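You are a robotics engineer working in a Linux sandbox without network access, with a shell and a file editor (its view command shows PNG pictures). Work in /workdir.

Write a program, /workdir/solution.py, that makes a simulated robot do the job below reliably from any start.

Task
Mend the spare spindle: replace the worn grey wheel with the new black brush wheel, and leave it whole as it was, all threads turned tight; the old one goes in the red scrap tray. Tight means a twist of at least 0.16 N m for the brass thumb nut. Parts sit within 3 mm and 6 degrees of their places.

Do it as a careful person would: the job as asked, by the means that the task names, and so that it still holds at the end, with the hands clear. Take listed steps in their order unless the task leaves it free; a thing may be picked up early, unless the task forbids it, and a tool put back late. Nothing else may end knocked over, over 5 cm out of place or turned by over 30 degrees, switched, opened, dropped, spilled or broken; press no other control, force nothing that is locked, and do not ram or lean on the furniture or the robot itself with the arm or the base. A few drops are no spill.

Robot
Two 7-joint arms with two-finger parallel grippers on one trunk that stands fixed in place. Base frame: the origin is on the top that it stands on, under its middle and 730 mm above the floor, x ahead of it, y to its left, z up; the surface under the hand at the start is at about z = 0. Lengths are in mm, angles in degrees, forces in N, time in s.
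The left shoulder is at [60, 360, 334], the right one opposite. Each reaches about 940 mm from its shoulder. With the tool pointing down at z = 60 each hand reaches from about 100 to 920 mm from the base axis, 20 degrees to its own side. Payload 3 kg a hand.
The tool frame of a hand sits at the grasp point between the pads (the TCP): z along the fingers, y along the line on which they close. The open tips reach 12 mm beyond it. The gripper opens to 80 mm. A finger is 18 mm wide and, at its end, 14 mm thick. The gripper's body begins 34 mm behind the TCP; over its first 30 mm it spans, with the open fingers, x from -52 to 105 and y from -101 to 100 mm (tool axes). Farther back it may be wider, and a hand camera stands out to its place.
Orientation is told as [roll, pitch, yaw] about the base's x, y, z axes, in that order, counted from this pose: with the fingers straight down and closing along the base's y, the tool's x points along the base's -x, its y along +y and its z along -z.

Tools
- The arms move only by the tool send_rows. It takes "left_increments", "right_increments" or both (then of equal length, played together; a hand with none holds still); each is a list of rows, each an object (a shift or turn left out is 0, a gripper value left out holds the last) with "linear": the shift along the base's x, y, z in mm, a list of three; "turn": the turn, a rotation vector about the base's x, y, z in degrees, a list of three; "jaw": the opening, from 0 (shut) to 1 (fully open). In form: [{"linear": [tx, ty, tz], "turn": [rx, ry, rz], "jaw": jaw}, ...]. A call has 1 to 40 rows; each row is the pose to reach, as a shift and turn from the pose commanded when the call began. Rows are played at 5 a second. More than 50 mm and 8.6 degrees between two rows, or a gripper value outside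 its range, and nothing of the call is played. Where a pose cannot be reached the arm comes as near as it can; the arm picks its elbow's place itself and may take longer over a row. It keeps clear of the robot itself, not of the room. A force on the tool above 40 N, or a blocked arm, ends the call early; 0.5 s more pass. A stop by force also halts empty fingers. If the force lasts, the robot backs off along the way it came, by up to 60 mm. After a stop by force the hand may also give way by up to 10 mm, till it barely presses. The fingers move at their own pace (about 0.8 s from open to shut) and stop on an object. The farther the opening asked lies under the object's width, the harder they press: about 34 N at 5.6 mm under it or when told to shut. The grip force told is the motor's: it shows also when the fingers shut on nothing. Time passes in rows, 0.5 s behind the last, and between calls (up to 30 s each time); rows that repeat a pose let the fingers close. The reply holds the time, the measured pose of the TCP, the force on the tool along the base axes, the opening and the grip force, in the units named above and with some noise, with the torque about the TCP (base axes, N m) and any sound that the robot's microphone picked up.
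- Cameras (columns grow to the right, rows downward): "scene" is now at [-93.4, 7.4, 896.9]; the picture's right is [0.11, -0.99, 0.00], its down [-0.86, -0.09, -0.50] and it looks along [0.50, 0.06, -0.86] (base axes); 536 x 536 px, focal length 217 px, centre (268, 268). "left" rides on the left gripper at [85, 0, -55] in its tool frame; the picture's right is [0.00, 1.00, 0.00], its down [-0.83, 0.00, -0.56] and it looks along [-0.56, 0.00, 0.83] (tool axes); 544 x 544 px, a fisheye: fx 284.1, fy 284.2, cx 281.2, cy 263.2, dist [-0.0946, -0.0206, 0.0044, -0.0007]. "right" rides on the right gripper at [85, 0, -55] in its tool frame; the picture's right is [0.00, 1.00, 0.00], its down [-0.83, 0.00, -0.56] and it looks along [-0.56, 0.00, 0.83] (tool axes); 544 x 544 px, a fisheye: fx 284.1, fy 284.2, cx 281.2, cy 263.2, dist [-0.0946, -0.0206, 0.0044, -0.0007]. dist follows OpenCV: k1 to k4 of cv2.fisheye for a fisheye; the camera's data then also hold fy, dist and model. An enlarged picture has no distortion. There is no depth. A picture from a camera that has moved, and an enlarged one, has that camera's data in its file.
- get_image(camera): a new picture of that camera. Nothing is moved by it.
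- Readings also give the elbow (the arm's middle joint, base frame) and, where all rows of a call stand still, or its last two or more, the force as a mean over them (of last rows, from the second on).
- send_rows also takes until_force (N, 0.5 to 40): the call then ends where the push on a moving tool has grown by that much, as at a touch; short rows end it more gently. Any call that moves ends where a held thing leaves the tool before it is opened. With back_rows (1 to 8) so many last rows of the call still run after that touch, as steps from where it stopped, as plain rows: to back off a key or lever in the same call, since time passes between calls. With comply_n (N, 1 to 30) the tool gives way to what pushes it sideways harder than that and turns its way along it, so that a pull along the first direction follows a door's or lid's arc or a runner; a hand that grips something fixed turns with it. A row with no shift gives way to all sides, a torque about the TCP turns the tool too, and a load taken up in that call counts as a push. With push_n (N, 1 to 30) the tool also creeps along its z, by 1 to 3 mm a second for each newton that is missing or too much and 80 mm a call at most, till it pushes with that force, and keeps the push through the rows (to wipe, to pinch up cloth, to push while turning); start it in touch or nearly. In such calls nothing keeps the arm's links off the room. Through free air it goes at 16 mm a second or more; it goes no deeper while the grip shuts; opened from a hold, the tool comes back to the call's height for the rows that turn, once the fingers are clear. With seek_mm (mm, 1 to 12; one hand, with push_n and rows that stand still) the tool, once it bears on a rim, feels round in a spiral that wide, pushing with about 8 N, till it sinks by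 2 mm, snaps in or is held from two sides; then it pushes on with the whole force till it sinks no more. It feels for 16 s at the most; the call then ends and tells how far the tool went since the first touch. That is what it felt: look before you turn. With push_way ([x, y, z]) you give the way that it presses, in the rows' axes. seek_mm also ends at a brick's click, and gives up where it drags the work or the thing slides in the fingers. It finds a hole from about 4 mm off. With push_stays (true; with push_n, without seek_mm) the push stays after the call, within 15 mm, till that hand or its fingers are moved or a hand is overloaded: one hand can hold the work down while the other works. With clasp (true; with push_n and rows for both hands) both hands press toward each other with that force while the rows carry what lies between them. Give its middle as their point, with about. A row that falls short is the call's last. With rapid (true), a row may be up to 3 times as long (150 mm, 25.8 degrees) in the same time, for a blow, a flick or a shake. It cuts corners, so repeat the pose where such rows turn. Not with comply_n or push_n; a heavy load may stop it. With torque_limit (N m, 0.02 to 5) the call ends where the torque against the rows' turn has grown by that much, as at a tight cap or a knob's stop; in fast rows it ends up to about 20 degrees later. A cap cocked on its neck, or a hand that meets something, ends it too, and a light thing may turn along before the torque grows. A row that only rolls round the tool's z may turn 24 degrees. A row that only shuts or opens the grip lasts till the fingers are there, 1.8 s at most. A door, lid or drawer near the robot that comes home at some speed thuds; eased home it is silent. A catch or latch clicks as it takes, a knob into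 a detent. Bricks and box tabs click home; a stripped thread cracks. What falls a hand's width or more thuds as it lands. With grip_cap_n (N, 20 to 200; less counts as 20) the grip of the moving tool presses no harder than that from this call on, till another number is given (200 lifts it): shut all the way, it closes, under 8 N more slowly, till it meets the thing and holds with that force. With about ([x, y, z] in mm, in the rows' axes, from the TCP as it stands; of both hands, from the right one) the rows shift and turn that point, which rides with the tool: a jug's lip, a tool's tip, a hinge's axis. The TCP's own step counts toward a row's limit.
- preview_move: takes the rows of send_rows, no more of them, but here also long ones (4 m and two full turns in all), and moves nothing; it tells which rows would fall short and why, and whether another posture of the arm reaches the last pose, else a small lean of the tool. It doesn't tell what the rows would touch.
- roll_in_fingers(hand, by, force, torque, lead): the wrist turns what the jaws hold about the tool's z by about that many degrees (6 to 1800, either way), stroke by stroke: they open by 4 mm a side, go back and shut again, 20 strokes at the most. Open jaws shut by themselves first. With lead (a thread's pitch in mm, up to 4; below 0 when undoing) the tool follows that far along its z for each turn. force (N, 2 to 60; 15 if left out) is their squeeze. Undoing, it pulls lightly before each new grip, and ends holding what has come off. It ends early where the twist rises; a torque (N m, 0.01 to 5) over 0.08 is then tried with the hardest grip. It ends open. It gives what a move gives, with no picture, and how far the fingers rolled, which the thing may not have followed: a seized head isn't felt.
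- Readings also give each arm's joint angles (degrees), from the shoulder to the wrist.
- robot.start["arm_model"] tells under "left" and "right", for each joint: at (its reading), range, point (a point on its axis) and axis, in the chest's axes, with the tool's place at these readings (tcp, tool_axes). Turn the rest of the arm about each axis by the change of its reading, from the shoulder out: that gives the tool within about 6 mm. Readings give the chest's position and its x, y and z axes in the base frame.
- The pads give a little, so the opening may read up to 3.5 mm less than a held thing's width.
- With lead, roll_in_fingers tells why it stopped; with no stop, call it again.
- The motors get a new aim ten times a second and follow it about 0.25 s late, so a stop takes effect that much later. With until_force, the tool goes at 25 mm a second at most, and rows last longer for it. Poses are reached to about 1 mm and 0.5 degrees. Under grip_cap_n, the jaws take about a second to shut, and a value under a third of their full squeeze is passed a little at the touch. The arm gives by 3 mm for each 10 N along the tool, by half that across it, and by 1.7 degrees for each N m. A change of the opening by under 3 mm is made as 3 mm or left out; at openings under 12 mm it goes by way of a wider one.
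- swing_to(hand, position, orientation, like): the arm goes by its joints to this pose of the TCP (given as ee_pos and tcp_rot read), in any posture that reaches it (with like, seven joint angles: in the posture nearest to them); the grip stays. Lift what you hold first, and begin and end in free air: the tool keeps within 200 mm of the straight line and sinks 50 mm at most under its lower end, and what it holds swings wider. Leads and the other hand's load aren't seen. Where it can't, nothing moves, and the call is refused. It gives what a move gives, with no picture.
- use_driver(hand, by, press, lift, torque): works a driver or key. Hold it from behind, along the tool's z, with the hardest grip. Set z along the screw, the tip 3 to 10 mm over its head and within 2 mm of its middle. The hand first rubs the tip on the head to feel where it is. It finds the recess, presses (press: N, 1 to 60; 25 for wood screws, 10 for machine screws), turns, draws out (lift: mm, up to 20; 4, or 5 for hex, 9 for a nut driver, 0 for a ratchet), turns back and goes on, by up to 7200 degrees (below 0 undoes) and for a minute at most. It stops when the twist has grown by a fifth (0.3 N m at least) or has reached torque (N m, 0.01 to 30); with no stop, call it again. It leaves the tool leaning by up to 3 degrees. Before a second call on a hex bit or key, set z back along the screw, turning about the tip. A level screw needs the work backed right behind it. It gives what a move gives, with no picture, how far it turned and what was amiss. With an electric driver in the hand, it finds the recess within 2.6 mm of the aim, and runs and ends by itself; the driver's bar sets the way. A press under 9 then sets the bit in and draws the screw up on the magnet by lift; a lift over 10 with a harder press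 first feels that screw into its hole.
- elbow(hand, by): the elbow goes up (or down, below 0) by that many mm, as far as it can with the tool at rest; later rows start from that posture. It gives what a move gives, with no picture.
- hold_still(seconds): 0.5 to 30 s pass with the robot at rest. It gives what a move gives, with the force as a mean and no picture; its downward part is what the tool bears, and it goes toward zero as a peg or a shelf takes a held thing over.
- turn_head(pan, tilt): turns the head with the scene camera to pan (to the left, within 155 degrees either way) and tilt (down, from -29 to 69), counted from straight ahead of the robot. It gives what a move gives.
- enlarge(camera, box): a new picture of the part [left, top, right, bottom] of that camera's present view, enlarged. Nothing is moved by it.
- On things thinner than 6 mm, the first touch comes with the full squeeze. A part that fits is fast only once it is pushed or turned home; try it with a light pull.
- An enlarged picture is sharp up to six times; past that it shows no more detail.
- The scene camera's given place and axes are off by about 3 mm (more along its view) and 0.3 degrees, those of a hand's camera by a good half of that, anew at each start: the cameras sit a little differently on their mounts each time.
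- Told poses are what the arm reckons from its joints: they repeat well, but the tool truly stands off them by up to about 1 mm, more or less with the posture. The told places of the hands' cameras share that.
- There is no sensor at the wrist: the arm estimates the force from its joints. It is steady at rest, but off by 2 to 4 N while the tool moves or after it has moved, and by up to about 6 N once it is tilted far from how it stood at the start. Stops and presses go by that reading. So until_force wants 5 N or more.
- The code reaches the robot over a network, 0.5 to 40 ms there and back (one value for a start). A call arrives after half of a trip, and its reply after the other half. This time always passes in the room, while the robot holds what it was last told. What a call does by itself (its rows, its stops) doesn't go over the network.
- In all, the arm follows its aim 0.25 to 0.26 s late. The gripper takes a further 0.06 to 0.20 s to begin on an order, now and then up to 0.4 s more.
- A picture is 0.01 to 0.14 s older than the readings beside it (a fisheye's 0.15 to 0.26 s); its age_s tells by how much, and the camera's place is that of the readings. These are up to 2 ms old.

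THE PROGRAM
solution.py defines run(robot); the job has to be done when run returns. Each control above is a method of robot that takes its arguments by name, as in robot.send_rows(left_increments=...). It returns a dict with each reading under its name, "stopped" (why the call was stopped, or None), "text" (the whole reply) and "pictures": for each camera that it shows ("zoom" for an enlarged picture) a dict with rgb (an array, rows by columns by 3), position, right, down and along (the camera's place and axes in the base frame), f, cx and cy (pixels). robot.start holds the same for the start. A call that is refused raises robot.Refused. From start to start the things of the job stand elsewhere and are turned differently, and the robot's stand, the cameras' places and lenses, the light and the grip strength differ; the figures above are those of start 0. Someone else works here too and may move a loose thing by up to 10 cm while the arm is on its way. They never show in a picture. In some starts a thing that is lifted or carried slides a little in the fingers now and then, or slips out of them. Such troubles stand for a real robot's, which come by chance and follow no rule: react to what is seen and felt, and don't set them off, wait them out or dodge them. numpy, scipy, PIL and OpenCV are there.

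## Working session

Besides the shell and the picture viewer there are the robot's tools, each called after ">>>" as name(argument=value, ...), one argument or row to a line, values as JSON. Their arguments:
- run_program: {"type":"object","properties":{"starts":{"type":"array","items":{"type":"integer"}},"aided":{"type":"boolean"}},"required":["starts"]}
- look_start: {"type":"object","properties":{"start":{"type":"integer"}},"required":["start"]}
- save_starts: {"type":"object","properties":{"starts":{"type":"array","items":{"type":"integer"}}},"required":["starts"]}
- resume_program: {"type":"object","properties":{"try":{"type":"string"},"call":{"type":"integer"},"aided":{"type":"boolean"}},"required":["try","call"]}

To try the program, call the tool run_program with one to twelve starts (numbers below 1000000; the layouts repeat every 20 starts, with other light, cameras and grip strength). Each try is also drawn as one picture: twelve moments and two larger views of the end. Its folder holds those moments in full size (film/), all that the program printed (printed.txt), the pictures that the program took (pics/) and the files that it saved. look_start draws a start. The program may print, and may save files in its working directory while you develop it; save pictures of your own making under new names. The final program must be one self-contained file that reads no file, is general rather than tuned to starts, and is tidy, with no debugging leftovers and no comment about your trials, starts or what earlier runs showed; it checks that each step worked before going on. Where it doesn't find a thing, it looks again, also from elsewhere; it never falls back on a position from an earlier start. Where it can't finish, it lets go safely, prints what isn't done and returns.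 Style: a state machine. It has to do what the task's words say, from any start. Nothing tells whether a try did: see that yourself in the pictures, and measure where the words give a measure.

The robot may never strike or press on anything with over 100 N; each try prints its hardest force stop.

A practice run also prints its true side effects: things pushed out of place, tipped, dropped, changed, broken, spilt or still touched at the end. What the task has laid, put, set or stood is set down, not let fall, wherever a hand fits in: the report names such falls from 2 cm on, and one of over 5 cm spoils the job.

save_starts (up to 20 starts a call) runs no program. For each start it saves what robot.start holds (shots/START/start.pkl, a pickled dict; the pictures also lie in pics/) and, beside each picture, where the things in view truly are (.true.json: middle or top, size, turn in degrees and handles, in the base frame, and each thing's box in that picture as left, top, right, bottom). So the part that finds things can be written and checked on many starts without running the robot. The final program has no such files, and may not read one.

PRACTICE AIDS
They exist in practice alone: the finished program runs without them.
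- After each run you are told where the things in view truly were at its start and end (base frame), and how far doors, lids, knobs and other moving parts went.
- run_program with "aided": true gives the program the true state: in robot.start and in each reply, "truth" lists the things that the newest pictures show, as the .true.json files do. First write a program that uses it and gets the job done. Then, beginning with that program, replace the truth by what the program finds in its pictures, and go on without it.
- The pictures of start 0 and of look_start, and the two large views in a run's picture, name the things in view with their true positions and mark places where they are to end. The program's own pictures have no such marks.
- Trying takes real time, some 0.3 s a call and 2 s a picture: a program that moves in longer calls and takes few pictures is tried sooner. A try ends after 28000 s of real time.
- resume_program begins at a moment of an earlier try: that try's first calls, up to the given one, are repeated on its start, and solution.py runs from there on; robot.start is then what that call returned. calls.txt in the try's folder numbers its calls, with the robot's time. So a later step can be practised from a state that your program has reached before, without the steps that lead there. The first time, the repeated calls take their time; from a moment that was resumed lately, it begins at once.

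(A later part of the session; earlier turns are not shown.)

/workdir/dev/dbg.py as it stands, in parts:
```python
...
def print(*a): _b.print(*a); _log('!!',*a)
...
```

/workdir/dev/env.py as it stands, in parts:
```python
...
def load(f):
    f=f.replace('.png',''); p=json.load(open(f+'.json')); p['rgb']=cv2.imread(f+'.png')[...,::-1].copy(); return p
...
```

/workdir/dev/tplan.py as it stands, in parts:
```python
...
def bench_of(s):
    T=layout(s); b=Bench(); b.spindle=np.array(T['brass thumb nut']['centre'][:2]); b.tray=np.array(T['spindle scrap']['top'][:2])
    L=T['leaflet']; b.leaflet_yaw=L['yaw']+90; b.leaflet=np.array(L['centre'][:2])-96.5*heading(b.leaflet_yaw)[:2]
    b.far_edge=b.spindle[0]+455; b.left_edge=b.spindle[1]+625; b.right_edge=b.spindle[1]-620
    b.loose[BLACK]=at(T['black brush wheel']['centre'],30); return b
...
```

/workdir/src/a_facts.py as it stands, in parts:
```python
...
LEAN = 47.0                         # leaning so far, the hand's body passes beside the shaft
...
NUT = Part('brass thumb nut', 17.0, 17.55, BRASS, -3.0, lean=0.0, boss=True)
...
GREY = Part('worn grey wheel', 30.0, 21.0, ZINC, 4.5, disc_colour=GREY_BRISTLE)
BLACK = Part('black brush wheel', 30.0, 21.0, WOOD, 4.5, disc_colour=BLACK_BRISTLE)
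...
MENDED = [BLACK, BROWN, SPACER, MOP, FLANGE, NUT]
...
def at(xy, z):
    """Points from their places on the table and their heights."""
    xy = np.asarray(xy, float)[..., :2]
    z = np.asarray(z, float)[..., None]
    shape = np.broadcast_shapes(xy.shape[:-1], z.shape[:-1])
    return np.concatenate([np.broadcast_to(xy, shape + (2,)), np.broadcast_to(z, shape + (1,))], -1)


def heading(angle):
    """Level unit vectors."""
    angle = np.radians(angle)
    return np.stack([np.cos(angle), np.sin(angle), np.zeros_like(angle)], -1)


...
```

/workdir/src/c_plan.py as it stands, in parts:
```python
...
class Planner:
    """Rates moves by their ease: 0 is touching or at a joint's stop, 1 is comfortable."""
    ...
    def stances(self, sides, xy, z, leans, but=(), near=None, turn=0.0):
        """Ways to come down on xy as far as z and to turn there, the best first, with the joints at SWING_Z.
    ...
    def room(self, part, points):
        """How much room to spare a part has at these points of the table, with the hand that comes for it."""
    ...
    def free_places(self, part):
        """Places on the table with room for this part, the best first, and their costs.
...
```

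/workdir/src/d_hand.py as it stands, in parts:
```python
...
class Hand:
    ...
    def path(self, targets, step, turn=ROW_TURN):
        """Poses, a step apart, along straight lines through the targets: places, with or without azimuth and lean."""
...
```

```bash
cd /workdir && sed -n 360,710p src/e_job.py; cat dev/x_slip2.py dev/dbg.py dev/sl.sh
```

```text
        self.axis = {NUT.lean: bench.spindle, LEAN: along_ray(view, top, NUT_TOP_Z)[:2]}
        self.surveyed = True
        return self.choose

    def lay_out(self):
        """Sees to it that the main hand can take the new wheel, and keeps the room for that free."""
        top = self.bench.loose[BLACK]
        stances = self.fitting_stances(BLACK, top)
        if not stances:
            return self.pick_up
        azimuth = stances[0].azimuth
        self.bench.kept = [top - 75.0 * heading(azimuth) + side * heading(azimuth + 90.0) for side in (-55.0, 55.0)]
        self.laid_out = True
        return self.choose

    # ---- states that take the spindle apart

    def undo_nut(self):
        """Turns the nut up its thread, stroke by stroke, till a light pull lifts it."""
        hand, axis, rise = self.main, self.axis[NUT.lean], PITCH * self.STROKE / 360.0
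        top = self.reach_for_nut()
        while top < SHAFT_TIP_Z + NUT.height + 3.0:
            self.turn_nut(self.STROKE, rise)
            top += rise
            if top > SHAFT_TIP_Z + NUT.height - 4.0:
                if hand.feel_to(top + NUT.grip + 5.0, 6.0, 1.0):
                    return self.lift_off
                hand.play(hand.path([at(axis, top + NUT.grip)], hand.CARRY_STEP))
            hand.set_jaw(self.AJAR)
            hand.roll(-self.STROKE)
        raise Trouble('the nut has not come free')

    def reach_for_nut(self):
        """Sets the open fingers round the nut on its thread. Gives the height of its top."""
        hand = self.main
        self.stand_at_spindle(NUT.lean)
        top = self.gauge_nut()
        hand.travel(at(self.axis[NUT.lean], top + 16.0), jaw=self.AJAR)
        if not hand.feel_to(top + NUT.grip, 10.0, hand.SLIDE_STEP):
            raise Trouble('the fingers met something beside the nut')
        return top

    def turn_nut(self, angle, rise):
        self.main.shut_on(NUT)
        if self.main.roll(angle, rise):
            raise Trouble('the stroke was stopped')

    def take_off(self):
        """Grips the uppermost part by its hub."""
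        hand, part = self.main, self.part
        self.stand_at_spindle(LEAN)
        z = seated_top(part) + part.grip
        hand.travel(hand.place_for(self.axis[LEAN], SHAFT_TIP_Z + 22.0))
        if not hand.feel_to(z, 12.0, hand.SLIDE_STEP) and hand.position[2] > z + 2.0 + 2.0 * self.setbacks:
            raise Trouble('the hand met something beside the shaft')
        hand.shut_on(part)
        return self.lift_off

    def lift_off(self):
        """Draws the gripped part up the shaft and off it."""
        hand, part = self.main, self.bench.stack.pop()
        hand.held = part
        if not hand.slide(SHAFT_TIP_Z + part.height + part.grip + 6.0):
            hand.slide(seated_top(part) + part.grip + 3.0)
            hand.set_jaw(1.0)
            self.bench.stack.append(part)
            raise Trouble(f'the {part.name} sticks on the shaft')
        return self.choose

    # ---- states that move loose parts

    def park(self):
        """Stands the held part on a free place of the table, from which the main hand can take it again."""
        hand, part, bench = self.hand, self.hand.held, self.bench
        lean = hand.lean if hand.firm else righting(part, hand.cant)[0]
        z, place = max(part.height + part.grip, lowest_grip(lean)), None

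        def handy(xy):
            if part is GREY or (hand is self.main and lean == part.lean):
                return True
            return len(self.fitting_stances(part, at(xy, part.height))) > 2

        if lean == hand.lean:
            options = self.planner.parkings(hand.stance, part)
            options = options[:3] + options[3::max(5, len(options) // 40)]
            place = self.carry_to((option for option in options if handy(option[0])), z)
        if place is None:
            for place in self.planner.free_places(part)[0][::2]:
                stances = self.planner.stances([hand.side], place, z, [lean], (part,), hand.joints)
                if len(stances) > 2 and handy(place):
                    break
            else:
                raise Trouble(f'no free place for the {part.name} is in reach')
            hand.way_out = self.stand(stances, place, z).place
            hand.travel(hand.place_for(place, z + 2.0 * HOVER))
        if not self.set_down(0.0):
            bench.taken.append(place)
            raise Trouble('something lies on the place')
        bench.loose[part] = at(place, part.height)
        if hand.firm:
            self.see_loose(part)
        bench.mark(part, fallen=not hand.firm)
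        return self.choose

    def scrap(self):
        """Lays the worn wheel in the tray."""
        hand, bench = self.hand, self.bench
        z = TRAY_FLOOR + GREY.height + GREY.grip
        azimuths = hand.azimuth + np.arange(-180.0, 181.0, 15.0)
        ease = self.planner.carries(hand.stance, GREY, np.tile(bench.tray, (len(azimuths), 1)), azimuths, z, ('tray',))
        order = np.argsort(np.abs(azimuths - hand.azimuth) / 400.0 - ease)
        if self.carry_to([(bench.tray, azimuths[i]) for i in order if ease[i] > Planner.LEAST_EASE], z) is None:
            stances = self.planner.stances([hand.side], bench.tray, z, [hand.lean], ('tray', GREY), hand.joints)
            if not stances:
                return self.park
            self.stand(stances, bench.tray, z)
        hand.travel(hand.place_for(bench.tray, z + HOVER))
        if self.see_tray() > 25.0:
            hand.rise()
            return self.scrap
        hand.travel(hand.place_for(bench.tray, z + HOVER))
        if not self.set_down(TRAY_FLOOR):
            hand.firm = self.setbacks % 2 == 0
            raise Trouble('the worn wheel met something over the tray')
        bench.loose[GREY] = at(bench.tray, TRAY_FLOOR + GREY.height)
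        bench.mark(GREY, fallen=False)
        self.see_loose(GREY)
        self.see_tray()
        self.scrapped = bench.in_tray(bench.loose[GREY], GREY)
        return self.choose

    def pick_up(self):
        """Takes a loose part: with the main hand as it is to be fitted, or else in any way, to stand it elsewhere."""
        part, bench = self.part, self.bench
        top = bench.loose[part]
        z, stances = top[2] + part.grip, self.fitting_stances(part, top)
        if not stances or self.setbacks % 3 == 2:
            stances = self.planner.stances(self.hands, top, z, (0.0, LEAN / 2, LEAN), (part,))
        elif part is not GREY:
            stances[:15] = sorted(stances[:15], key=lambda stance: self.way_to_spindle(stance, part)[1] < 0.3)
        stance, hand = self.stand(stances, top[:2], z), self.hand
        if self.see_loose(part) > 25.0:
            return self.pick_up
        hand.way_out, top = stance.place, bench.loose[part]
        hand.travel(hand.place_for(top, top[2] + part.grip + HOVER))
        view, seen = self.gauge(part, top, 12.0, (-8.0, -4.0, 0.0, 4.0, 8.0))
        if seen is None:
            bench.mark(part, fallen=True)
            raise Trouble(f'the {part.name} is not under the hand')
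        top = seen if abs(seen[2] - top[2]) > (2.5 if hand is self.main else 5.0) else along_ray(view, seen, top[2])
        self.grasp(top + part.grip * UP)
        hand.rise()
        return self.choose

    # ---- states that put the spindle together

    def over_shaft(self):
        """Sets the held part's bore just over the shaft's tip. Gives the way from the TCP to its top."""
        hand, part = self.main, self.main.held
        azimuth, ease = self.way_to_spindle(hand.stance, part)
        goals = [(self.axis[part.lean], azimuth)] if ease > Planner.LEAST_EASE else []
        if self.carry_to(goals, seated_top(part) + part.grip) is None:
            self.stand_at_spindle(part.lean)
            if part is NUT:
                hand.roll(self.STROKE, turn=hand.ROW_TURN)
        usual = -hand.place_for(np.zeros(2), part.grip)
        _, top = self.gauge(part, hand.position + usual, 9.0, np.arange(-8.0, 5.0, 2.0))
        if top is None or length(top - hand.position - usual) > 4.5:
            hand.firm = False
            raise Trouble(f'the {part.name} has shifted in the fingers')
        offset = top - hand.position
        hand.travel(at(self.axis[part.lean], SHAFT_TIP_Z + part.height + 4.0) - offset)
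        return offset

    def put_on(self):
        """Slides the held part down the shaft to its seat."""
        hand, part = self.main, self.main.held
        seat = seated_top(part) - self.over_shaft()[2]
        over = hand.aim
        for nudge in [np.zeros(3), *(1.5 * heading(np.arange(0.0, 360.0, 90.0)))]:
            if nudge.any():
                hand.travel(at(hand.aim, over[2]), over + nudge)
            if hand.feel_to(over[2] - 12.0, 7.0, hand.TOUCH_STEP):
                break
        else:
            hand.firm = False
            raise Trouble(f'the {part.name} does not go over the shaft')
        if hand.slide(seat + 4.0):
            hand.feel_to(seat - 1.0, 6.0, hand.TOUCH_STEP)
        if hand.position[2] > seat + 11.0:
            hand.firm = False
            raise Trouble(f'the {part.name} sticks on the shaft')
        hand.set_jaw(1.0)
        self.bench.stack.append(part)
        hand.travel(at(hand.aim, max(hand.aim[2] + 15.0, SHAFT_TIP_Z)))
        _, top = self.gauge(part, at(self.axis[LEAN], seated_top(part)), 4.0, (0.0, 3.0, 6.0, 9.0), bore=False)
        if top is not None and top[2] > seated_top(part) + 5.0:
            self.bench.stack.pop()
            self.bench.loose[part] = top
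            raise Trouble(f'the {part.name} is not down on its seat')
        hand.rise()
        return self.choose

    def start_nut(self):
        """Sets the nut on the shaft and turns it till a light pull no longer lifts it."""
        hand = self.main
        self.over_shaft()
        hand.feel_to(hand.aim[2] - 8.0, 5.0, 1.0)
        hand.roll(-self.STROKE, pivot=self.axis[NUT.lean], turn=12.0, push_n=5.0)
        if hand.feel_to(hand.aim[2] + 5.0, 6.0, 1.0):
            hand.firm = self.setbacks % 2 == 0
            raise Trouble('the thread has not caught')
        hand.set_jaw(self.AJAR)
        self.bench.stack.append(NUT)
        return self.choose

    def tighten(self):
        """Runs the nut down, and twists it till the wrist has felt the twist twice over."""
        hand, fall = self.main, PITCH * self.STROKE / 360.0
        top = self.reach_for_nut()
        while top > NUT_TOP_Z + 1.0:
            share = min(1.0, (top - NUT_TOP_Z - 0.7) / fall)
            hand.roll(share * self.STROKE)
            self.turn_nut(-share * self.STROKE, -share * fall)
            top -= share * fall
            hand.set_jaw(self.AJAR)
        felt = 0
        for _ in range(8):
            reply = self.link.call('roll_in_fingers', hand=hand.side, by=180.0, force=40.0, torque=self.TWIST,
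                                   lead=PITCH)
            hand.take_stock()
            felt = felt + 1 if 'twist' in (reply['stopped'] or '') else 0
            if felt == 2:
                self.tight = True
                hand.set_jaw(1.0)
                return self.choose
        raise Trouble('the nut has not come tight')

    def inspect(self):
        """Checks that the nut is as low as it was, and that the worn wheel still lies in the tray."""
        bench = self.bench
        self.stand_at_spindle(NUT.lean)
        excess = self.gauge_nut() - NUT_TOP_Z
        if excess > 1.5:
            self.tight = False
            raise Trouble(f'the nut stands {excess:.1f} mm too high')
        self.stand_to_see(bench.loose[GREY], GREY)
        self.see_tray()
        self.scrapped, self.inspected = False, True
        self.see_loose(GREY)
        self.scrapped = bench.in_tray(bench.loose[GREY], GREY)
        return self.choose

    # ---- states for parts that have slipped out of the fingers

    def search(self):
        """Looks for a part that is not where it was known to be, till a view shows something like it."""
        part, at_spindle = self.part, length(self.hand.aim[:2] - self.bench.spindle) < 80.0
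        self.bench.mark(part, fallen=True)
        self.link.call('hold_still', seconds=2.0)
        if at_spindle and self.spot_on_spindle(part):
            return self.choose
        for shot in self.search_views():
            if self.spot_flat(part, *shot, (0.0, PLATE_HEIGHT)) or self.spot_anyhow(part, *shot):
                return self.choose
        if self.spot_on_spindle(part):
            return self.choose
        self.bench.false_leads.clear()
        raise (DeadEnd if self.setbacks else Trouble)(f'the {part.name} is not seen')

    def examine(self):
        """Makes out how a part lies, and whether it can stay there."""
        part, bench = self.part, self.bench
        bench.hemmed_in.discard(part)
        try:
            top, axis = bench.settled(part, *self.look_round(part))
        except Trouble:
            bench.false_leads.append((part, bench.loose.pop(part)))
            raise
        bench.loose[part], upright = top, axis[2] > 0.985
        if part is GREY:
            self.scrapped = abs(axis[2]) > 0.9 and bench.in_tray(top, part)
        if upright and bench.on_shaft(top, part):
            del bench.loose[part]
            bench.stack.append(part)
        elif not (part is GREY and self.scrapped or upright and self.planner.room(part, at(top, 0.0)) > 5.0):
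            if part.disc_colour and axis[2] < -0.35:
                raise (DeadEnd if self.setbacks else Trouble)(f'the {part.name} lies upside down')
            self.lie = top - axis * (-3.0 if part.disc_colour else part.hub_height / 2), axis
            return self.fetch
        bench.mark(part, fallen=False)
        return self.choose

    def fetch(self):
        """Takes a part that does not lie flat and free, so as to set it down the better.

        Where the hand has no room for that, the spindle has to be cleared first.
        """
        part, (point, axis), bench = self.part, self.lie, self.bench
        stances = self.planner.rightings(part, point, axis)
        if bench.stack and not stances:
            bench.hemmed_in.add(part)
            return self.choose
        stance = self.stand(stances, point[:2], point[2])
        hand, point = self.hand, point + stance.shift
        hand.way_out = stance.place
        hand.travel(hand.place_for(point, min(point[2] + HOVER + part.radius, CARRY_Z)), jaw=stance.jaw)
        self.grasp(point, axis)
        hand.rise()
        return self.choose

    # ---- states for when things go wrong, and for the end

    def recover(self):
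        """Gets the hand clear after a step that went wrong."""
        hand = self.hand
        if not hand.held:
            hand.set_jaw(min(1.0, (hand.width + 16.0) / 80.0))
        if hand.aim[2] < CARRY_Z - 15.0:
            at_shaft = length(hand.aim[:2] - self.bench.spindle) < 20.0
            hand.slide(CARRY_Z - 10.0 if at_shaft else hand.aim[2] + 15.0)
        hand.rise()
        return self.choose

    def finish(self):
        """Puts down what is held, takes the hands clear, and tells what is not done."""
        for step in (self.recover, self.park, lambda: self.set_down(0.0), self.rest_arms):
            try:
                if self.hand.held or step in (self.recover, self.rest_arms):
                    step()
            except Trouble as trouble:
                print(f'finish: {trouble}')
        undone = [f'the {part.name} is not on the spindle' for part in MENDED if part not in self.bench.stack]
        if not self.scrapped:
            undone.append('the worn wheel is not in the tray')
        if not self.tight:
            undone.append('the nut is not tight')
        print('Not done: ' + '; '.join(undone) if undone else 'The spindle is mended.')


def run(robot):
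    Job(robot).run()

# ======== forced slips during carries, whole job ========
CHANCE={NUT:0.45,FLANGE:0.45,SPACER:0.45,MOP:0.15,BROWN:0.15,GREY:0.3,BLACK:0.15}; WHEEL_R=100.; MAXN=3
_travel=Hand.travel; _S=dict(n=0,dice=None,last=None)
def _slipping(self,*targets,jaw=None):
    j=_J[0]; part=self.held
    if part and j.now in('park','scrap','put_on','start_nut') and self.firm and _S['n']<MAXN and _S['last'] is not part:
        if _S['dice'] is None: _S['dice']=np.random.default_rng(int(abs(j.bench.spindle[0]*1e6))%100000)
        dice=_S['dice']; poses=self.path(targets,12.0)
        if length(poses[-1][:2]-self.aim[:2])>80 and len(poses)<=40 and dice.random()<CHANCE[part]:
            r=np.array([length(p[:2]-j.bench.spindle) for p in poses])
            want=dice.uniform(WHEEL_R,WHEEL_R+70) if part.disc_colour else dice.uniform(15,120)
            k=int(np.abs(r-want).argmin())
            if not part.disc_colour or r[k]>WHEEL_R-5:
                poses=poses[k%2:k+3:2]; kk=max(0,len(poses)-3)
                rows=[{'linear':(p[:3]-self.aim).tolist(),'turn':turn_between(self.aim_tool,self.axes(p)).tolist()} for p in poses]; rows[kk]['jaw']=1.0
                try: self.link.call('send_rows',**{self.side+'_increments':rows})
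                except Trouble: return _travel(self,*targets,jaw=jaw)
                self.held=None; self.azimuth=poses[-1][3]; self.aim=poses[-1][:3]; self.aim_tool=self.axes(poses[-1]); _S['n']+=1; _S['last']=part
                raise Trouble('forced slip %s r %.0f'%(part.name,r[k]))
    return _travel(self,*targets,jaw=jaw)
Hand.travel=_slipping


# ======== development harness ========
import time as _time, pickle as _pickle, traceback as _tb, builtins as _b
_LOG=open('log.txt','w'); _T={}; _N=[0]; _J=[None]; _DATA=[]
np.set_printoptions(precision=1,suppress=True,linewidth=200)
def _log(*a): _b.print(*a,file=_LOG,flush=True)
def print(*a): _b.print(*a); _log('!!',*a)
def _true(name):
    t=_T.get(name)
    return None if t is None else (np.array([*t['centre'][:2],t['foot_top_z'][1]]),t['tilt'])
_call=Link.call
def _dcall(self,name,**k):
    _N[0]+=1
    try: r=_call(self,name,**k)
    except Trouble as e: _log('  #%d'%_N[0],name,'REFUSED',e); _N[0]-=0; raise
    t=r.get('truth')
    if t and r.get('pictures'):
        _T.update({x['name']:x for x in (t['things'] if isinstance(t,dict) else t)})
    if name in('send_rows','swing_to','roll_in_fingers'):
        side=k.get('hand') or ('left' if 'left_increments' in k else 'right')
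        ex=[l for l in r['text'].split('\n') if not l.startswith(('left_','right_','chest','head','clock','left joints','right joints','taken'))]
        opt={a:b for a,b in k.items() if a in('until_force','push_n','torque_limit','seek_mm')}
        _log('  #%d %.0fs %s %s'%(_N[0],r['clock'],name[:4],side[0]),opt or '','p',r[side+'_ee_pos'],'F',r[side+'_ft_force'],'w',r[side+'_width'],'ff',r[side+'_finger_force'],('q',[round(x) for x in r[side+'_joint angles']],'dq',round(np.abs(np.array(k['like'])-r[side+'_joint angles']).max())) if name=='swing_to' else '',' | '.join(e[:130] for e in ex if not e.startswith('stops so far') or r['stopped']))
    elif name=='preview_move' and any('short' in x for x in r): _log('  #%d preview'%_N[0],r['text'][:200])
    return r
Link.call=_dcall
def _wrap_seen(name):
    f=globals()[name]
    def g(view,part,centre,*a,**k):
        t=_time.process_time(); out=f(view,part,centre,*a,**k); tr=_true(part.name)
        _log('    %s #%d %s %.2f'%(name,_N[0],part.name,out[0]),out[1],'err',tr and out[1]-tr[0],'tilt',tr and tr[1],'%.1fs'%(_time.process_time()-t))
        _DATA.append(dict(png=cv2.imencode('.png',view.picture['rgb'][...,::-1])[1] if _J[0].now in('search',) or out[0]<0.6 else None,f=name,call=_N[0],part=part.name,pic={a:b for a,b in view.picture.items() if a!='rgb'},pos=view.position,centre=centre,args=[x for x in a if not callable(x)],out=out,truth=dict(_T),state=_J[0].now,held=bool(_J[0].hand.held),tool=_J[0].hand.tool,tcp=_J[0].hand.position))
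        return out
    globals()[name]=g
_wrap_seen('gauge_top'); _wrap_seen('spot_part'); _wrap_seen('spot_patch')
_fp=fit_pose
def _png(v): return dict(png=cv2.imencode('.png',v.picture['rgb'][...,::-1])[1],pic={a:b for a,b in v.picture.items() if a!='rgb'},pos=v.position)
def fit_pose(views,part,guess,floors):
    out=_fp(views,part,guess,floors); t=_T.get(part.name)
    _log('!! fit_pose #%d %s %.2f'%(_N[0],part.name,out[0]),out[1]-out[2]*part.height/2,'tilt %.0f bearing %.0f'%(np.degrees(np.arccos(out[2][2])),bearing(out[2])),'true',t and (t['centre'],t['tilt']))
    _DATA.append(dict(f='fit_pose',views=[_png(v) for v in views],part=part.name,guess=guess,out=out,truth=dict(_T),call=_N[0])); return out
_st=spot_tray
def spot_tray(view,centre,reach):
    out=_st(view,centre,reach); t=_T.get('spindle scrap')
    _log('    spot_tray #%d %.2f'%(_N[0],out[0]),out[1],out[2],'err',t and out[1][:2]-t['top'][:2]); return out
def _wrap_state(name):
    f=getattr(Job,name)
    def g(self):
        self.now=name; _log('== %s %s t=%.0f call %d'%(name,self.part and self.part.name,self.link.readings['clock'],_N[0])); return f(self)
    g.__name__=name; setattr(Job,name,g)
for _n in 'survey sight_shaft lay_out undo_nut take_off lift_off park scrap pick_up put_on start_nut tighten inspect search examine fetch recover finish'.split(): _wrap_state(_n)
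_rec=Job.recover
def _recover(self):
    out=_rec(self)
    if _T and self.part is not None and not self.hand.held and self.now!='finish':
        r=self.link.robot.get_image(camera=self.hand.side); _N[0]+=1
        for x in (r['truth']['things'] if isinstance(r['truth'],dict) else r['truth']):
            if x['name']==self.part.name: _log('!! TRUTH',x['name'],x['centre'],'tilt',x['tilt'],x['foot_top_z'],'hand',self.hand.position)
    return out
_recover.__name__='recover'; Job.recover=_recover
def run(robot):
    j=_J[0]=Job(robot); j.now=''
    try: j.run()
    except Exception: _b.print(_tb.format_exc()[-900:]); _log(_tb.format_exc())
    _pickle.dump(_DATA,open('data.pkl','wb'))
#!/bin/bash
cd /workdir; dev/sumlog.sh $1 ${2:-30} | grep -v 'TRUTH brass thumb nut .*164.0\] tilt 0' | sed 's/!! //; s/brass thumb //; s/ brush wheel//; s/clamp //; s/calico //; s/red spacer/spacer/; s/worn grey wheel/grey/; s/\.0\b//g; s/ hand \[.*//; s/ bearing -\?[0-9]*//; s/  */ /g; s/ refused:0//; s/ dq>15:[0-9]*//; s/ heldswing:[0-9]*//; s/ 40N:0//; s/ leant:0//' | grep -v '^TRUTH' 
```

```bash
cd /workdir && ls runs | grep ^029 && cat dev/sumlog.sh && grep -E '^(==|!!)' runs/029_start234/log.txt | tail -32 | cut -c1-200
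```

```text
029_start220
029_start221
029_start223
029_start225
029_start226
029_start229
029_start232
029_start234
029_start237
029_start238
#!/bin/bash
# usage: sumlog.sh 015
cd /workdir
for d in $(ls -d runs/$1_start* | sort -V); do
  echo "--- $d  $(grep '^==' $d/log.txt | tail -1 | cut -d' ' -f2- | sed 's/.* t=/t=/')  refused:$(grep -c REFUSED $d/log.txt) dq>15:$(grep -o "'dq', [0-9]*" $d/log.txt | awk '$2>15' | wc -l) heldswing:$(grep ' swin ' $d/log.txt | grep -c 'ff [1-9][0-9]') 40N:$(grep -c 'passed its limit' $d/log.txt) leant:$(grep -c 'leant' $d/log.txt)"
  grep '^!!\|Error' $d/log.txt | cut -c1-170 | head -${2:-12}
done
== search brass thumb nut t=591 call 446
== examine brass thumb nut t=604 call 456
!! fit_pose #473 brass thumb nut 1.31 [352.7  50.8   9.4] tilt 2 bearing -26 true ([353.0, 51.0, 9.0], 0)
== fetch brass thumb nut t=624 call 473
== park brass thumb nut t=647 call 486
!! park: no free place for the brass thumb nut is in reach
== recover brass thumb nut t=647 call 486
== park brass thumb nut t=647 call 486
!! park: no free place for the brass thumb nut is in reach
== recover brass thumb nut t=647 call 486
== park brass thumb nut t=647 call 486
!! park: no free place for the brass thumb nut is in reach
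== recover brass thumb nut t=647 call 486
== park brass thumb nut t=647 call 486
!! park: no free place for the brass thumb nut is in reach
== recover brass thumb nut t=647 call 486
== park brass thumb nut t=647 call 486
!! park: no free place for the brass thumb nut is in reach
== recover brass thumb nut t=647 call 486
== park brass thumb nut t=647 call 486
!! park: no free place for the brass thumb nut is in reach
== recover brass thumb nut t=647 call 486
== park brass thumb nut t=647 call 486
!! park: no free place for the brass thumb nut is in reach
== recover brass thumb nut t=647 call 486
== park brass thumb nut t=647 call 486
!! park: no free place for the brass thumb nut is in reach
== finish brass thumb nut t=647 call 486
== recover brass thumb nut t=647 call 486
== park brass thumb nut t=647 call 486
!! finish: no free place for the brass thumb nut is in reach
!! Not done: the brass thumb nut is not on the spindle; the nut is not tight
```

```bash
cd /workdir && grep -E '^(==|!!)' runs/029_start238/log.txt | cut -c1-200 | head -60
```

```text
== survey None t=0 call 0
== sight_shaft None t=6 call 16
== lay_out black brush wheel t=45 call 42
== undo_nut brass thumb nut t=45 call 42
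== lift_off brass thumb nut t=127 call 87
== park brass thumb nut t=128 call 88
== take_off clamp flange t=141 call 97
== lift_off clamp flange t=150 call 105
== park clamp flange t=152 call 106
== take_off calico mop t=164 call 115
== lift_off calico mop t=174 call 123
== park calico mop t=177 call 124
== take_off red spacer t=191 call 133
== lift_off red spacer t=203 call 142
== park red spacer t=207 call 143
!! park: forced slip red spacer r 68
== recover red spacer t=209 call 145
!! TRUTH red spacer [215.0, -5.0, 96.0] tilt 0 [88.0, 104.0] hand [192.3  34.2 220. ]
== search red spacer t=210 call 148
== examine red spacer t=220 call 163
!! fit_pose #178 red spacer 0.01 [206.8  40.5  27.8] tilt 74 bearing -90 true ([215.0, -5.0, 96.0], 0)
!! examine: that is not the red spacer
== recover red spacer t=243 call 178
!! TRUTH red spacer [215.0, -5.0, 96.0] tilt 0 [88.0, 104.0] hand [333.4 -22.2 220.1]
== search red spacer t=246 call 180
== examine red spacer t=345 call 262
!! fit_pose #277 red spacer 1.18 [214.7  -4.7  96.2] tilt 1 bearing -65 true ([215.0, -5.0, 96.0], 0)
== fetch red spacer t=359 call 277
== park red spacer t=379 call 290
== examine red spacer t=392 call 297
!! fit_pose #315 red spacer 1.38 [181. 101.   8.] tilt 1 bearing -71 true ([181.0, 102.0, 8.0], 0)
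== take_off brown brush wheel t=410 call 315
== lift_off brown brush wheel t=425 call 324
== park brown brush wheel t=430 call 325
== take_off worn grey wheel t=444 call 334
== lift_off worn grey wheel t=458 call 342
== scrap worn grey wheel t=463 call 343
!! scrap: forced slip worn grey wheel r 106
== recover worn grey wheel t=465 call 345
!! TRUTH worn grey wheel [251.0, 54.0, 23.0] tilt 10 [-3.0, 48.0] hand [273.   78.7 220.5]
== search worn grey wheel t=467 call 348
== examine worn grey wheel t=470 call 351
!! fit_pose #368 worn grey wheel 0.59 [252.3  53.2  22.1] tilt 14 bearing 115 true ([251.0, 54.0, 23.0], 10)
== fetch worn grey wheel t=487 call 368
== park worn grey wheel t=509 call 381
== examine worn grey wheel t=526 call 391
!! fit_pose #408 worn grey wheel 0.64 [ 431.5 -526.2   12.9] tilt 1 bearing -121 true ([431.0, -526.0, 15.0], 0)
== pick_up worn grey wheel t=541 call 408
== scrap worn grey wheel t=562 call 424
== pick_up black brush wheel t=584 call 439
== put_on black brush wheel t=607 call 456
== pick_up brown brush wheel t=625 call 469
== put_on brown brush wheel t=644 call 486
== pick_up red spacer t=663 call 499
== put_on red spacer t=680 call 515
!! put_on: forced slip red spacer r 86
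== recover red spacer t=682 call 517
!! TRUTH red spacer [207.0, 44.0, 8.0] tilt 0 [0.0, 16.0] hand [218.4  16.7 219.9]
== search red spacer t=683 call 519
!! search: the red spacer is not seen
```

```bash
cd /workdir && grep -E '^(==|!!)' runs/029_start238/log.txt | cut -c1-200 | tail -n +61; awk '/== search red spacer t=683/,/is not seen/' runs/029_start238/log.txt | grep -E 'spot_' | cut -c1-150 | head -50
```

```text
== recover red spacer t=785 call 608
!! TRUTH red spacer [207.0, 44.0, 8.0] tilt 0 [0.0, 16.0] hand [238.1 -44.3 220.2]
== search red spacer t=786 call 610
== examine red spacer t=794 call 620
!! fit_pose #637 red spacer 1.10 [207.   44.4   7.6] tilt 2 bearing -89 true ([207.0, 44.0, 8.0], 0)
== fetch red spacer t=811 call 637
== park red spacer t=835 call 650
== examine red spacer t=847 call 657
!! fit_pose #674 red spacer 1.33 [145.1 139.2   7. ] tilt 1 bearing -77 true ([145.0, 140.0, 8.0], 0)
== pick_up red spacer t=865 call 674
== put_on red spacer t=887 call 691
== pick_up calico mop t=903 call 704
== put_on calico mop t=924 call 721
== pick_up clamp flange t=940 call 734
== put_on clamp flange t=958 call 750
== pick_up brass thumb nut t=972 call 763
== start_nut brass thumb nut t=993 call 779
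== tighten brass thumb nut t=1011 call 788
== inspect brass thumb nut t=1113 call 829
== finish brass thumb nut t=1136 call 848
== recover brass thumb nut t=1136 call 848
!! TRUTH brass thumb nut [235.0, -45.0, 164.0] tilt 0 [156.0, 173.0] hand [328.8 287.8 220.6]
!! The spindle is mended.
    spot_part #527 red spacer 0.31 [240.9 -45.1 104. ] err [ 33.9 -89.1  88. ] tilt 0 0.0s
    spot_part #527 red spacer 0.30 [231.8 -45.1 180. ] err [ 24.8 -89.1 164. ] tilt 0 0.0s
    spot_part #527 red spacer 0.30 [239.5 -45.1 116. ] err [ 32.5 -89.1 100. ] tilt 0 0.1s
    spot_part #529 red spacer 0.16 [ 246.9 -188.6   16. ] err [  39.9 -232.6    0. ] tilt 0 0.2s
    spot_part #529 red spacer 0.28 [199.3 -98.3  32. ] err [  -7.7 -142.3   16. ] tilt 0 0.2s
    spot_patch #529 red spacer 0.07 [ 246.2 -162.7    7.5] err [  39.2 -206.7   -8.5] tilt 0 0.2s
    spot_part #538 red spacer 0.11 [283.2 181.3  16. ] err [ 76.2 137.3   0. ] tilt 0 0.4s
    spot_part #538 red spacer 0.28 [268.1  13.6  32. ] err [ 61.1 -30.4  16. ] tilt 0 0.4s
    spot_patch #538 red spacer 0.11 [314.4 -18.4   7.5] err [107.4 -62.4  -8.5] tilt 0 1.3s
    spot_part #539 red spacer 0.30 [260.9 220.7  16. ] err [ 53.9 176.7   0. ] tilt 0 0.4s
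    spot_part #539 red spacer 0.30 [254.5 217.   32. ] err [ 47.5 173.   16. ] tilt 0 0.4s
    spot_patch #539 red spacer 0.27 [422.4 240.8   7.5] err [215.4 196.8  -8.5] tilt 0 1.4s
    spot_part #540 red spacer 0.12 [ 678.  -538.9   16. ] err [ 471.  -582.9    0. ] tilt 0 0.5s
    spot_part #540 red spacer 0.19 [ 411.6 -254.1   32. ] err [ 204.6 -298.1   16. ] tilt 0 0.4s
    spot_patch #540 red spacer 0.14 [ 669.6 -516.     7.5] err [ 462.6 -560.    -8.5] tilt 0 1.6s
    spot_part #541 red spacer 0.20 [256.4 199.7  16. ] err [ 49.4 155.7   0. ] tilt 0 0.2s
    spot_part #541 red spacer 0.31 [ 271.8 -109.6   32. ] err [  64.8 -153.6   16. ] tilt 0 0.2s
    spot_patch #541 red spacer 0.21 [410.7 247.9   7.5] err [203.7 203.9  -8.5] tilt 0 0.8s
    spot_part #542 red spacer 0.30 [265.  330.5  16. ] err [ 58.  286.5   0. ] tilt 0 0.3s
    spot_part #542 red spacer 0.32 [ 69.  250.5  32. ] err [-138.   206.5   16. ] tilt 0 0.3s
    spot_patch #542 red spacer 0.29 [190.4 572.6   7.5] err [-16.6 528.6  -8.5] tilt 0 1.1s
    spot_part #543 red spacer 0.15 [ 692.  -457.7   16. ] err [ 485.  -501.7    0. ] tilt 0 0.1s
    spot_part #543 red spacer 0.17 [ 408.4 -337.7   32. ] err [ 201.4 -381.7   16. ] tilt 0 0.2s
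    spot_patch #543 red spacer 0.22 [ 429.3 -410.7    7.5] err [ 222.3 -454.7   -8.5] tilt 0 0.6s
    spot_part #544 red spacer 0.26 [264.6 218.8  16. ] err [ 57.6 174.8   0. ] tilt 0 0.3s
    spot_part #544 red spacer 0.27 [261.7 222.1  32. ] err [ 54.7 178.1  16. ] tilt 0 0.3s
    spot_patch #544 red spacer 0.24 [ 244.8 -158.9    7.5] err [  37.8 -202.9   -8.5] tilt 0 1.2s
    spot_part #545 red spacer 0.36 [259.3 348.   16. ] err [ 52.3 304.    0. ] tilt 0 0.1s
    spot_part #545 red spacer 0.35 [258.6 346.4  32. ] err [ 51.6 302.4  16. ] tilt 0 0.1s
    spot_patch #545 red spacer 0.43 [386.  198.3   7.5] err [179.  154.3  -8.5] tilt 0 0.5s
    spot_part #546 red spacer 0.12 [ 443.4 -641.    16. ] err [ 236.4 -685.     0. ] tilt 0 0.3s
    spot_part #546 red spacer 0.14 [ 412.6 -257.1   32. ] err [ 205.6 -301.1   16. ] tilt 0 0.3s
    spot_patch #546 red spacer 0.24 [ 245.2 -157.8    7.5] err [  38.2 -201.8   -8.5] tilt 0 1.2s
    spot_part #552 red spacer 0.26 [256.9 352.1  16. ] err [ 49.9 308.1   0. ] tilt 0 0.1s
    spot_part #552 red spacer 0.26 [370.3 345.1  32. ] err [163.3 301.1  16. ] tilt 0 0.1s
    spot_patch #552 red spacer 0.19 [ 86.9 578.7   7.5] err [-120.1  534.7   -8.5] tilt 0 0.2s
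    spot_part #560 red spacer 0.33 [258.3 217.4  16. ] err [ 51.3 173.4   0. ] tilt 0 0.3s
    spot_part #560 red spacer 0.34 [254.4 216.7  32. ] err [ 47.4 172.7  16. ] tilt 0 0.4s
    spot_patch #560 red spacer 0.20 [361.2 387.4   7.5] err [154.2 343.4  -8.5] tilt 0 0.5s
    spot_part #569 red spacer 0.20 [ 260.1 -460.8   16. ] err [  53.1 -504.8    0. ] tilt 0 0.1s
    spot_part #569 red spacer 0.32 [ 267.9 -108.    32. ] err [  60.9 -152.    16. ] tilt 0 0.1s
    spot_patch #569 red spacer 0.16 [ 394.5 -220.3    7.5] err [ 187.5 -264.3   -8.5] tilt 0 0.3s
    spot_part #579 red spacer 0.12 [ 346.  -403.3   16. ] err [ 139.  -447.3    0. ] tilt 0 0.3s
    spot_part #579 red spacer 0.13 [ 338.2 -410.2   32. ] err [ 131.2 -454.2   16. ] tilt 0 0.3s
    spot_patch #579 red spacer 0.20 [ 423.6 -413.8    7.5] err [ 216.6 -457.8   -8.5] tilt 0 0.4s
    spot_part #586 red spacer 0.18 [ 651.3 -541.2   16. ] err [ 444.3 -585.2    0. ] tilt 0 0.1s
    spot_part #586 red spacer 0.20 [ 638.8 -542.    32. ] err [ 431.8 -586.    16. ] tilt 0 0.1s
    spot_patch #586 red spacer 0.18 [ 677.6 -567.9    7.5] err [ 470.6 -611.9   -8.5] tilt 0 0.4s
    spot_part #594 red spacer 0.41 [391.  218.2  16. ] err [184.  174.2   0. ] tilt 0 0.3s
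    spot_part #594 red spacer 0.38 [392.7 217.5  32. ] err [185.7 173.5  16. ] tilt 0 0.4s
```

```bash
cd /workdir && grep -E '^(==|!!)' runs/029_start234/log.txt | cut -c1-200 | head -50; grep -n 'swin' runs/029_start234/log.txt | tail -3 | cut -c1-250
```

```text
== survey None t=0 call 0
== sight_shaft None t=7 call 16
== lay_out black brush wheel t=47 call 42
== undo_nut brass thumb nut t=47 call 42
== lift_off brass thumb nut t=129 call 85
== park brass thumb nut t=130 call 86
== take_off clamp flange t=145 call 95
== lift_off clamp flange t=154 call 103
== park clamp flange t=156 call 104
== take_off calico mop t=169 call 114
== lift_off calico mop t=178 call 122
== park calico mop t=181 call 123
== take_off red spacer t=193 call 132
== lift_off red spacer t=203 call 140
== park red spacer t=206 call 141
== take_off brown brush wheel t=220 call 150
== lift_off brown brush wheel t=232 call 158
== park brown brush wheel t=237 call 159
== take_off worn grey wheel t=251 call 168
== lift_off worn grey wheel t=266 call 177
== scrap worn grey wheel t=272 call 178
== pick_up black brush wheel t=289 call 193
== put_on black brush wheel t=307 call 209
== pick_up brown brush wheel t=326 call 222
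== put_on brown brush wheel t=346 call 239
== pick_up red spacer t=365 call 252
== put_on red spacer t=382 call 268
!! put_on: forced slip red spacer r 93
== recover red spacer t=386 call 270
!! TRUTH red spacer [248.0, -156.0, 8.0] tilt 0 [0.0, 16.0] hand [ 248.6 -113.7  219.8]
== search red spacer t=386 call 272
== examine red spacer t=395 call 282
!! fit_pose #299 red spacer 1.42 [ 248.2 -156.9    8.5] tilt 1 bearing 121 true ([248.0, -156.0, 8.0], 0)
== fetch red spacer t=411 call 299
== park red spacer t=432 call 311
== examine red spacer t=442 call 318
!! fit_pose #335 red spacer 1.42 [ 255.  -175.7    8.8] tilt 1 bearing 102 true ([255.0, -175.0, 8.0], 0)
== pick_up red spacer t=463 call 335
== put_on red spacer t=482 call 351
== pick_up calico mop t=498 call 364
== put_on calico mop t=515 call 380
== pick_up clamp flange t=533 call 397
== put_on clamp flange t=551 call 413
== pick_up brass thumb nut t=564 call 426
== start_nut brass thumb nut t=585 call 442
!! start_nut: forced slip brass thumb nut r 70
== recover brass thumb nut t=590 call 444
!! TRUTH brass thumb nut [353.0, 51.0, 9.0] tilt 0 [0.0, 17.0] hand [265.1  -9.5 219.8]
== search brass thumb nut t=591 call 446
== examine brass thumb nut t=604 call 456
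395:  #476 632s swin l  p [309.7, 360.4, 693.0] F [-1.5, 2.2, 0.3] w 79.8 ff 0.0 ('q', [1, -48, 0, 108, 0, 105, 0], 'dq', 1) 
396:  #477 635s swin r  p [352.9, 51.4, 340.0] F [1.6, -0.1, 0.2] w 80.0 ff 0.1 ('q', [54, -8, 1, 126, 0, 61, 64], 'dq', 1) 
438:  #494 689s swin r  p [309.7, -360.1, 693.0] F [1.8, 0.1, 0.7] w 79.5 ff 0.1 ('q', [0, -48, 0, 108, 0, 105, 0], 'dq', 0) 
```

```bash
cd /workdir && cat dev/env.py dev/tplan.py | head -90; cat dev/tru.py | head -30; ls runs/029_start234 shots | head -60
```

```text
import sys,glob,json,time,pickle; sys.path.insert(0,'/workdir/dev')
from tru import *
exec(''.join(open('/workdir/src/'+f).read() for f in('a_facts.py','b_vision.py','c_plan.py')))
np.set_printoptions(precision=2,suppress=True,linewidth=200)
def load(f):
    f=f.replace('.png',''); p=json.load(open(f+'.json')); p['rgb']=cv2.imread(f+'.png')[...,::-1].copy(); return p
def pics(run): return sorted(glob.glob(f'/workdir/runs/{run}/pics/*.png'))[3:]
import sys,pickle,time,types; sys.path.insert(0,'/workdir/dev')
from tru import *
exec(open('/workdir/src/a_facts.py').read()+open('/workdir/src/c_plan.py').read())
np.set_printoptions(precision=0,suppress=True,linewidth=200)
def bench_of(s):
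    T=layout(s); b=Bench(); b.spindle=np.array(T['brass thumb nut']['centre'][:2]); b.tray=np.array(T['spindle scrap']['top'][:2])
    L=T['leaflet']; b.leaflet_yaw=L['yaw']+90; b.leaflet=np.array(L['centre'][:2])-96.5*heading(b.leaflet_yaw)[:2]
    b.far_edge=b.spindle[0]+455; b.left_edge=b.spindle[1]+625; b.right_edge=b.spindle[1]-620
    b.loose[BLACK]=at(T['black brush wheel']['centre'],30); return b
def d(st,n=1): return ' | '.join('%s az%d l%d e%.2f'%(s.side[0],s.azimuth,s.lean,s.ease) for s in st[:n]) or 'NONE'
if __name__=='__main__':
  for s in map(int,sys.argv[1:]) if sys.argv[1:] else range(20):
    st=pickle.load(open(f'/workdir/shots/{s}/start.pkl','rb')); b=bench_of(s); P=Planner(st,b); t=time.time()
    if s==0: print(P.arms['left'].forward(Arm.REST[None])[:2],P.other_arm['left'][[0,4,13,14,18]])
    e0=[P.swings(k,np.array([st[k+'_joint angles']]),Arm.REST,0)[0] for k in('left','right')]
    n=P.stances(['left'],b.spindle,170,[0],('spindle',),turn=270)
    w=P.stances(['left'],b.spindle,74,[LEAN],('spindle',))
    k=P.stances(['left'],b.loose[BLACK],34,[LEAN],(BLACK,),w[0].joints); k2=P.stances(['left','right'],b.loose[BLACK],34,[LEAN,25,0],(BLACK,))
    R=lambda a,c,side='left':len(P.route(side,a,c) or [])
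    r=[R(Arm.REST,n[0].joints),R(n[0].joints,w[0].joints),R(w[0].joints,Arm.REST)]+([R(w[0].joints,k[0].joints),R(k[0].joints,Arm.REST)] if k else ['-'])+[R(Arm.REST,k2[0].joints,k2[0].side)]
    print(s,'start %.1f %.1f'%tuple(e0),'nut',d(n),' tilt',d(w),' black',d(k),' any',d(k2),'routes',r,'%.1fs'%(time.time()-t))
    out=[]
    for p in AS_FOUND[:0:-1]:
        b.stack.pop(); o=P.parkings(n[0] if p is NUT else w[0],p); b.loose[p]=at(o[0][0],p.height); out.append('%s%s'%(o[0][0],len(o)))
    b.stack=[]
    k=P.stances(['left'],b.loose[BLACK],34,[LEAN],(BLACK,),w[0].joints)
    az=w[0].azimuth+np.arange(-180.,181,15); e=P.carries(w[0],GREY,np.tile(b.tray,(len(az),1)),az,38,('tray',))
    print('      ',*out,'black then',d(k),'tray %.2f'%e.max())
import pickle,json,glob,numpy as np
def layout(s):
    T={}
    for f in sorted(glob.glob(f'/workdir/shots/{s%20}/pics/*.true.json')):
        t=json.load(open(f)); t=t['things'] if isinstance(t,dict) else t
        T.update({x['name']:x for x in t})
    return T
runs/029_start234:
calls.txt
data.pkl
film
film.png
log.txt
pics
printed.txt
solution.py

shots:
0
1
10
100
101
102
103
104
105
106
107
108
109
11
110
111
112
113
114
115
116
117
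118
119
12
120
121
122
123
124
125
126
127
128
129
13
130
131
132
133
134
135
136
137
138
139
14
140
141
```

```bash
cd /workdir && cat > dev/t234.py <<'E'
import sys; sys.path.insert(0,'/workdir/dev')
from tplan import *
s=234%20
st=pickle.load(open(f'/workdir/shots/{s}/start.pkl','rb')); b=bench_of(s); P=Planner(st,b)
print(b)
n=P.stances(['left'],b.spindle,170,[0],('spindle',),turn=270)
w=P.stances(['left'],b.spindle,74,[LEAN],('spindle',))
top=b.loose[BLACK]; k=P.stances(['left'],top,34,[LEAN],(BLACK,),w[0].joints); az=k[0].azimuth
b.kept=[top - 75.0 * heading(az) + side * heading(az + 90.0) for side in (-55.0, 55.0)]
del b.loose[BLACK]; b.stack=MENDED[:5]; b.loose[GREY]=at(b.tray,34); b.fallen={NUT}
print('room',P.room(NUT,np.array([353.,51,0])))
pl,c=P.free_places(NUT); print(len(pl))
for p in pl[:60]:
    r=P.stances(['right'],p,14,[0],(NUT,)); l=[x for x in P.stances(['left'],at(p,17),14,[0],(NUT,),n[0].joints) if x.ease>0.4]
    print(p,len(r),len(l),end=' | ')
E
python3 dev/t234.py
```

```text
Bench(spindle=array([235., -45.]), tray=array([325., 285.]), tray_yaw=0.0, leaflet=array([390., -77.]), leaflet_yaw=2.0, far_edge=np.float64(690.0), left_edge=np.float64(580.0), right_edge=np.float64(-665.0), stack=[Part(name='worn grey wheel', height=30.0, hub=21.0, hub_colour=Colour(mean=(0.15, 0.08, 0.2), spread=(0.08, 0.1, 0.5), glares=True), grip=4.5, lean=47.0, disc_colour=Colour(mean=(0.16, 0.07, -0.38), spread=(0.1, 0.12, 0.45), glares=False), boss=False), Part(name='brown brush wheel', height=30.0, hub=21.0, hub_colour=Colour(mean=(0.34, -0.21, 0.22), spread=(0.1, 0.13, 0.5), glares=True), grip=4.5, lean=47.0, disc_colour=Colour(mean=(0.58, -0.2, -0.8), spread=(0.18, 0.18, 0.5), glares=False), boss=False), Part(name='red spacer', height=16.0, hub=15.0, hub_colour=Colour(mean=(0.64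, 0.1, -0.18), spread=(0.25, 0.15, 0.6), glares=False), grip=3.0, lean=47.0, disc_colour=None, boss=False), Part(name='calico mop', height=30.0, hub=21.0, hub_colour=Colour(mean=(0.34, -0.21, 0.22), spread=(0.1, 0.13, 0.5), glares=True), grip=4.5, lean=47.0, disc_colour=Colour(mean=(0.15, 0.04, 0.48), spread=(0.08, 0.1, 0.35), glares=True), boss=False), Part(name='clamp flange', height=9.0, hub=24.0, hub_colour=Colour(mean=(0.12, 0.13, 0.6), spread=(0.08, 0.1, 0.9), glares=True), grip=7.5, lean=47.0, disc_colour=None, boss=False), Part(name='brass thumb nut', height=17.0, hub=17.55, hub_colour=Colour(mean=(0.33, -0.85, 0.1), spread=(0.2, 0.42, 1.0), glares=True), grip=-3.0, lean=0.0, disc_colour=None, boss=True)], loose={Part(name='black brush wheel', height=30.0, hub=21.0, hub_colour=Colour(mean=(0.34, -0.21, 0.22), spread=(0.1, 0.13, 0.5), glares=True), grip=4.5, lean=47.0, disc_colour=Colour(mean=(0.14, 0.12, -1.05), spread=(0.12, 0.15, 0.4), glares=False), boss=False): array([ 267., -194.,   30.])}, taken=[], kept=[], fallen=set(), hemmed_in=set(), false_leads=[])
room -15.493457094272873
160
[535. 280.] 0 89 | [535. 315.] 0 31 | [535. 350.] 0 32 | [535. 385.] 0 32 | [500. 280.] 0 90 | [535. 420.] 0 32 | [500. 315.] 0 87 | [150. 105.] 87 0 | [ 150. -175.] 0 72 | [290. 105.] 109 0 | [ 220. -210.] 0 175 | [500. 245.] 0 53 | [150. 140.] 235 0 | [ 360. -455.] 0 0 | [ 185. -175.] 0 0 | [535. 245.] 0 45 | [255. 105.] 56 0 | [185. 105.] 197 0 | [500. 350.] 0 89 | [290. 140.] 123 0 | [255. 140.] 271 0 | [ 290. -175.] 14 0 | [ 395. -455.] 0 0 | [220. 105.] 53 0 | [220. 140.] 270 0 | [ 430. -455.] 91 0 | [570. 280.] 0 50 | [ 325. -455.] 0 0 | [570. 245.] 0 33 | [185. 140.] 272 0 | [ 255. -210.] 0 233 | [150.  70.] 14 0 | [ 325. -490.] 0 0 | [ 185. -210.] 0 77 | [570. 315.] 0 48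 | [ 465. -455.] 91 0 | [500. 385.] 0 88 | [535. 455.] 0 52 | [ 360. -490.] 0 0 | [570. 350.] 0 48 | [ 500. -455.] 90 0 | [465. 245.] 0 42 | [ 325. -420.] 0 0 | [500. 420.] 0 60 | [ 395. -490.] 0 0 | [ 360. -420.] 0 0 | [500. 455.] 0 55 | [ 430. -490.] 90 0 | [185. 175.] 229 0 | [500. 210.] 0 15 | [465. 210.] 0 0 | [570. 385.] 0 48 | [ 465. -490.] 90 0 | [465. 280.] 0 41 | [ 395. -420.] 0 0 | [570. 420.] 0 49 | [535. 210.] 0 10 | [ 500. -490.] 93 0 | [ 430. -420.] 89 0 | [ 290. -490.] 0 0 | 
```

```bash
cd /workdir && grep -E '^(==|!!)' runs/029_start226/log.txt | cut -c1-160 | head -40
```

```text
== survey None t=0 call 0
== sight_shaft None t=7 call 16
== lay_out black brush wheel t=48 call 43
== undo_nut brass thumb nut t=48 call 43
== lift_off brass thumb nut t=129 call 87
== park brass thumb nut t=130 call 88
!! park: forced slip brass thumb nut r 46
== recover brass thumb nut t=132 call 90
!! TRUTH brass thumb nut [235.0, -195.0, 174.0] tilt 0 [165.0, 182.0] hand [ 285.3 -147.   220. ]
== search brass thumb nut t=134 call 94
== examine brass thumb nut t=148 call 103
!! fit_pose #119 brass thumb nut 1.20 [ 234.7 -195.   174.4] tilt 2 bearing -148 true ([235.0, -195.0, 174.0], 0)
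== undo_nut brass thumb nut t=165 call 119
!! undo_nut: the stroke was stopped
== recover brass thumb nut t=184 call 130
!! TRUTH brass thumb nut [235.0, -195.0, 174.0] tilt 0 [165.0, 182.0] hand [ 234.6 -194.2  219.6]
== undo_nut brass thumb nut t=188 call 134
!! undo_nut: the stroke was stopped
== recover brass thumb nut t=232 call 164
!! TRUTH brass thumb nut [235.0, -195.0, 174.0] tilt 0 [165.0, 182.0] hand [ 234.4 -194.8  220.2]
== undo_nut brass thumb nut t=235 call 168
!! undo_nut: the stroke was stopped
== recover brass thumb nut t=250 call 180
!! TRUTH brass thumb nut [235.0, -195.0, 174.0] tilt 0 [165.0, 182.0] hand [ 234.4 -194.7  219.7]
== undo_nut brass thumb nut t=253 call 184
!! undo_nut: the stroke was stopped
== recover brass thumb nut t=288 call 208
!! TRUTH brass thumb nut [235.0, -195.0, 174.0] tilt 0 [165.0, 182.0] hand [ 234.5 -194.5  219.8]
== undo_nut brass thumb nut t=292 call 212
!! undo_nut: the stroke was stopped
== recover brass thumb nut t=308 call 224
!! TRUTH brass thumb nut [235.0, -195.0, 174.0] tilt 0 [165.0, 182.0] hand [ 234.3 -195.2  220.5]
== undo_nut brass thumb nut t=312 call 228
!! undo_nut: the nut has not come free
== recover brass thumb nut t=367 call 262
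!! TRUTH brass thumb nut [235.0, -195.0, 174.0] tilt 0 [165.0, 182.0] hand [ 235.4 -194.7  219.9]
== undo_nut brass thumb nut t=370 call 266
== lift_off brass thumb nut t=383 call 278
== park brass thumb nut t=384 call 279
== take_off clamp flange t=396 call 288
```

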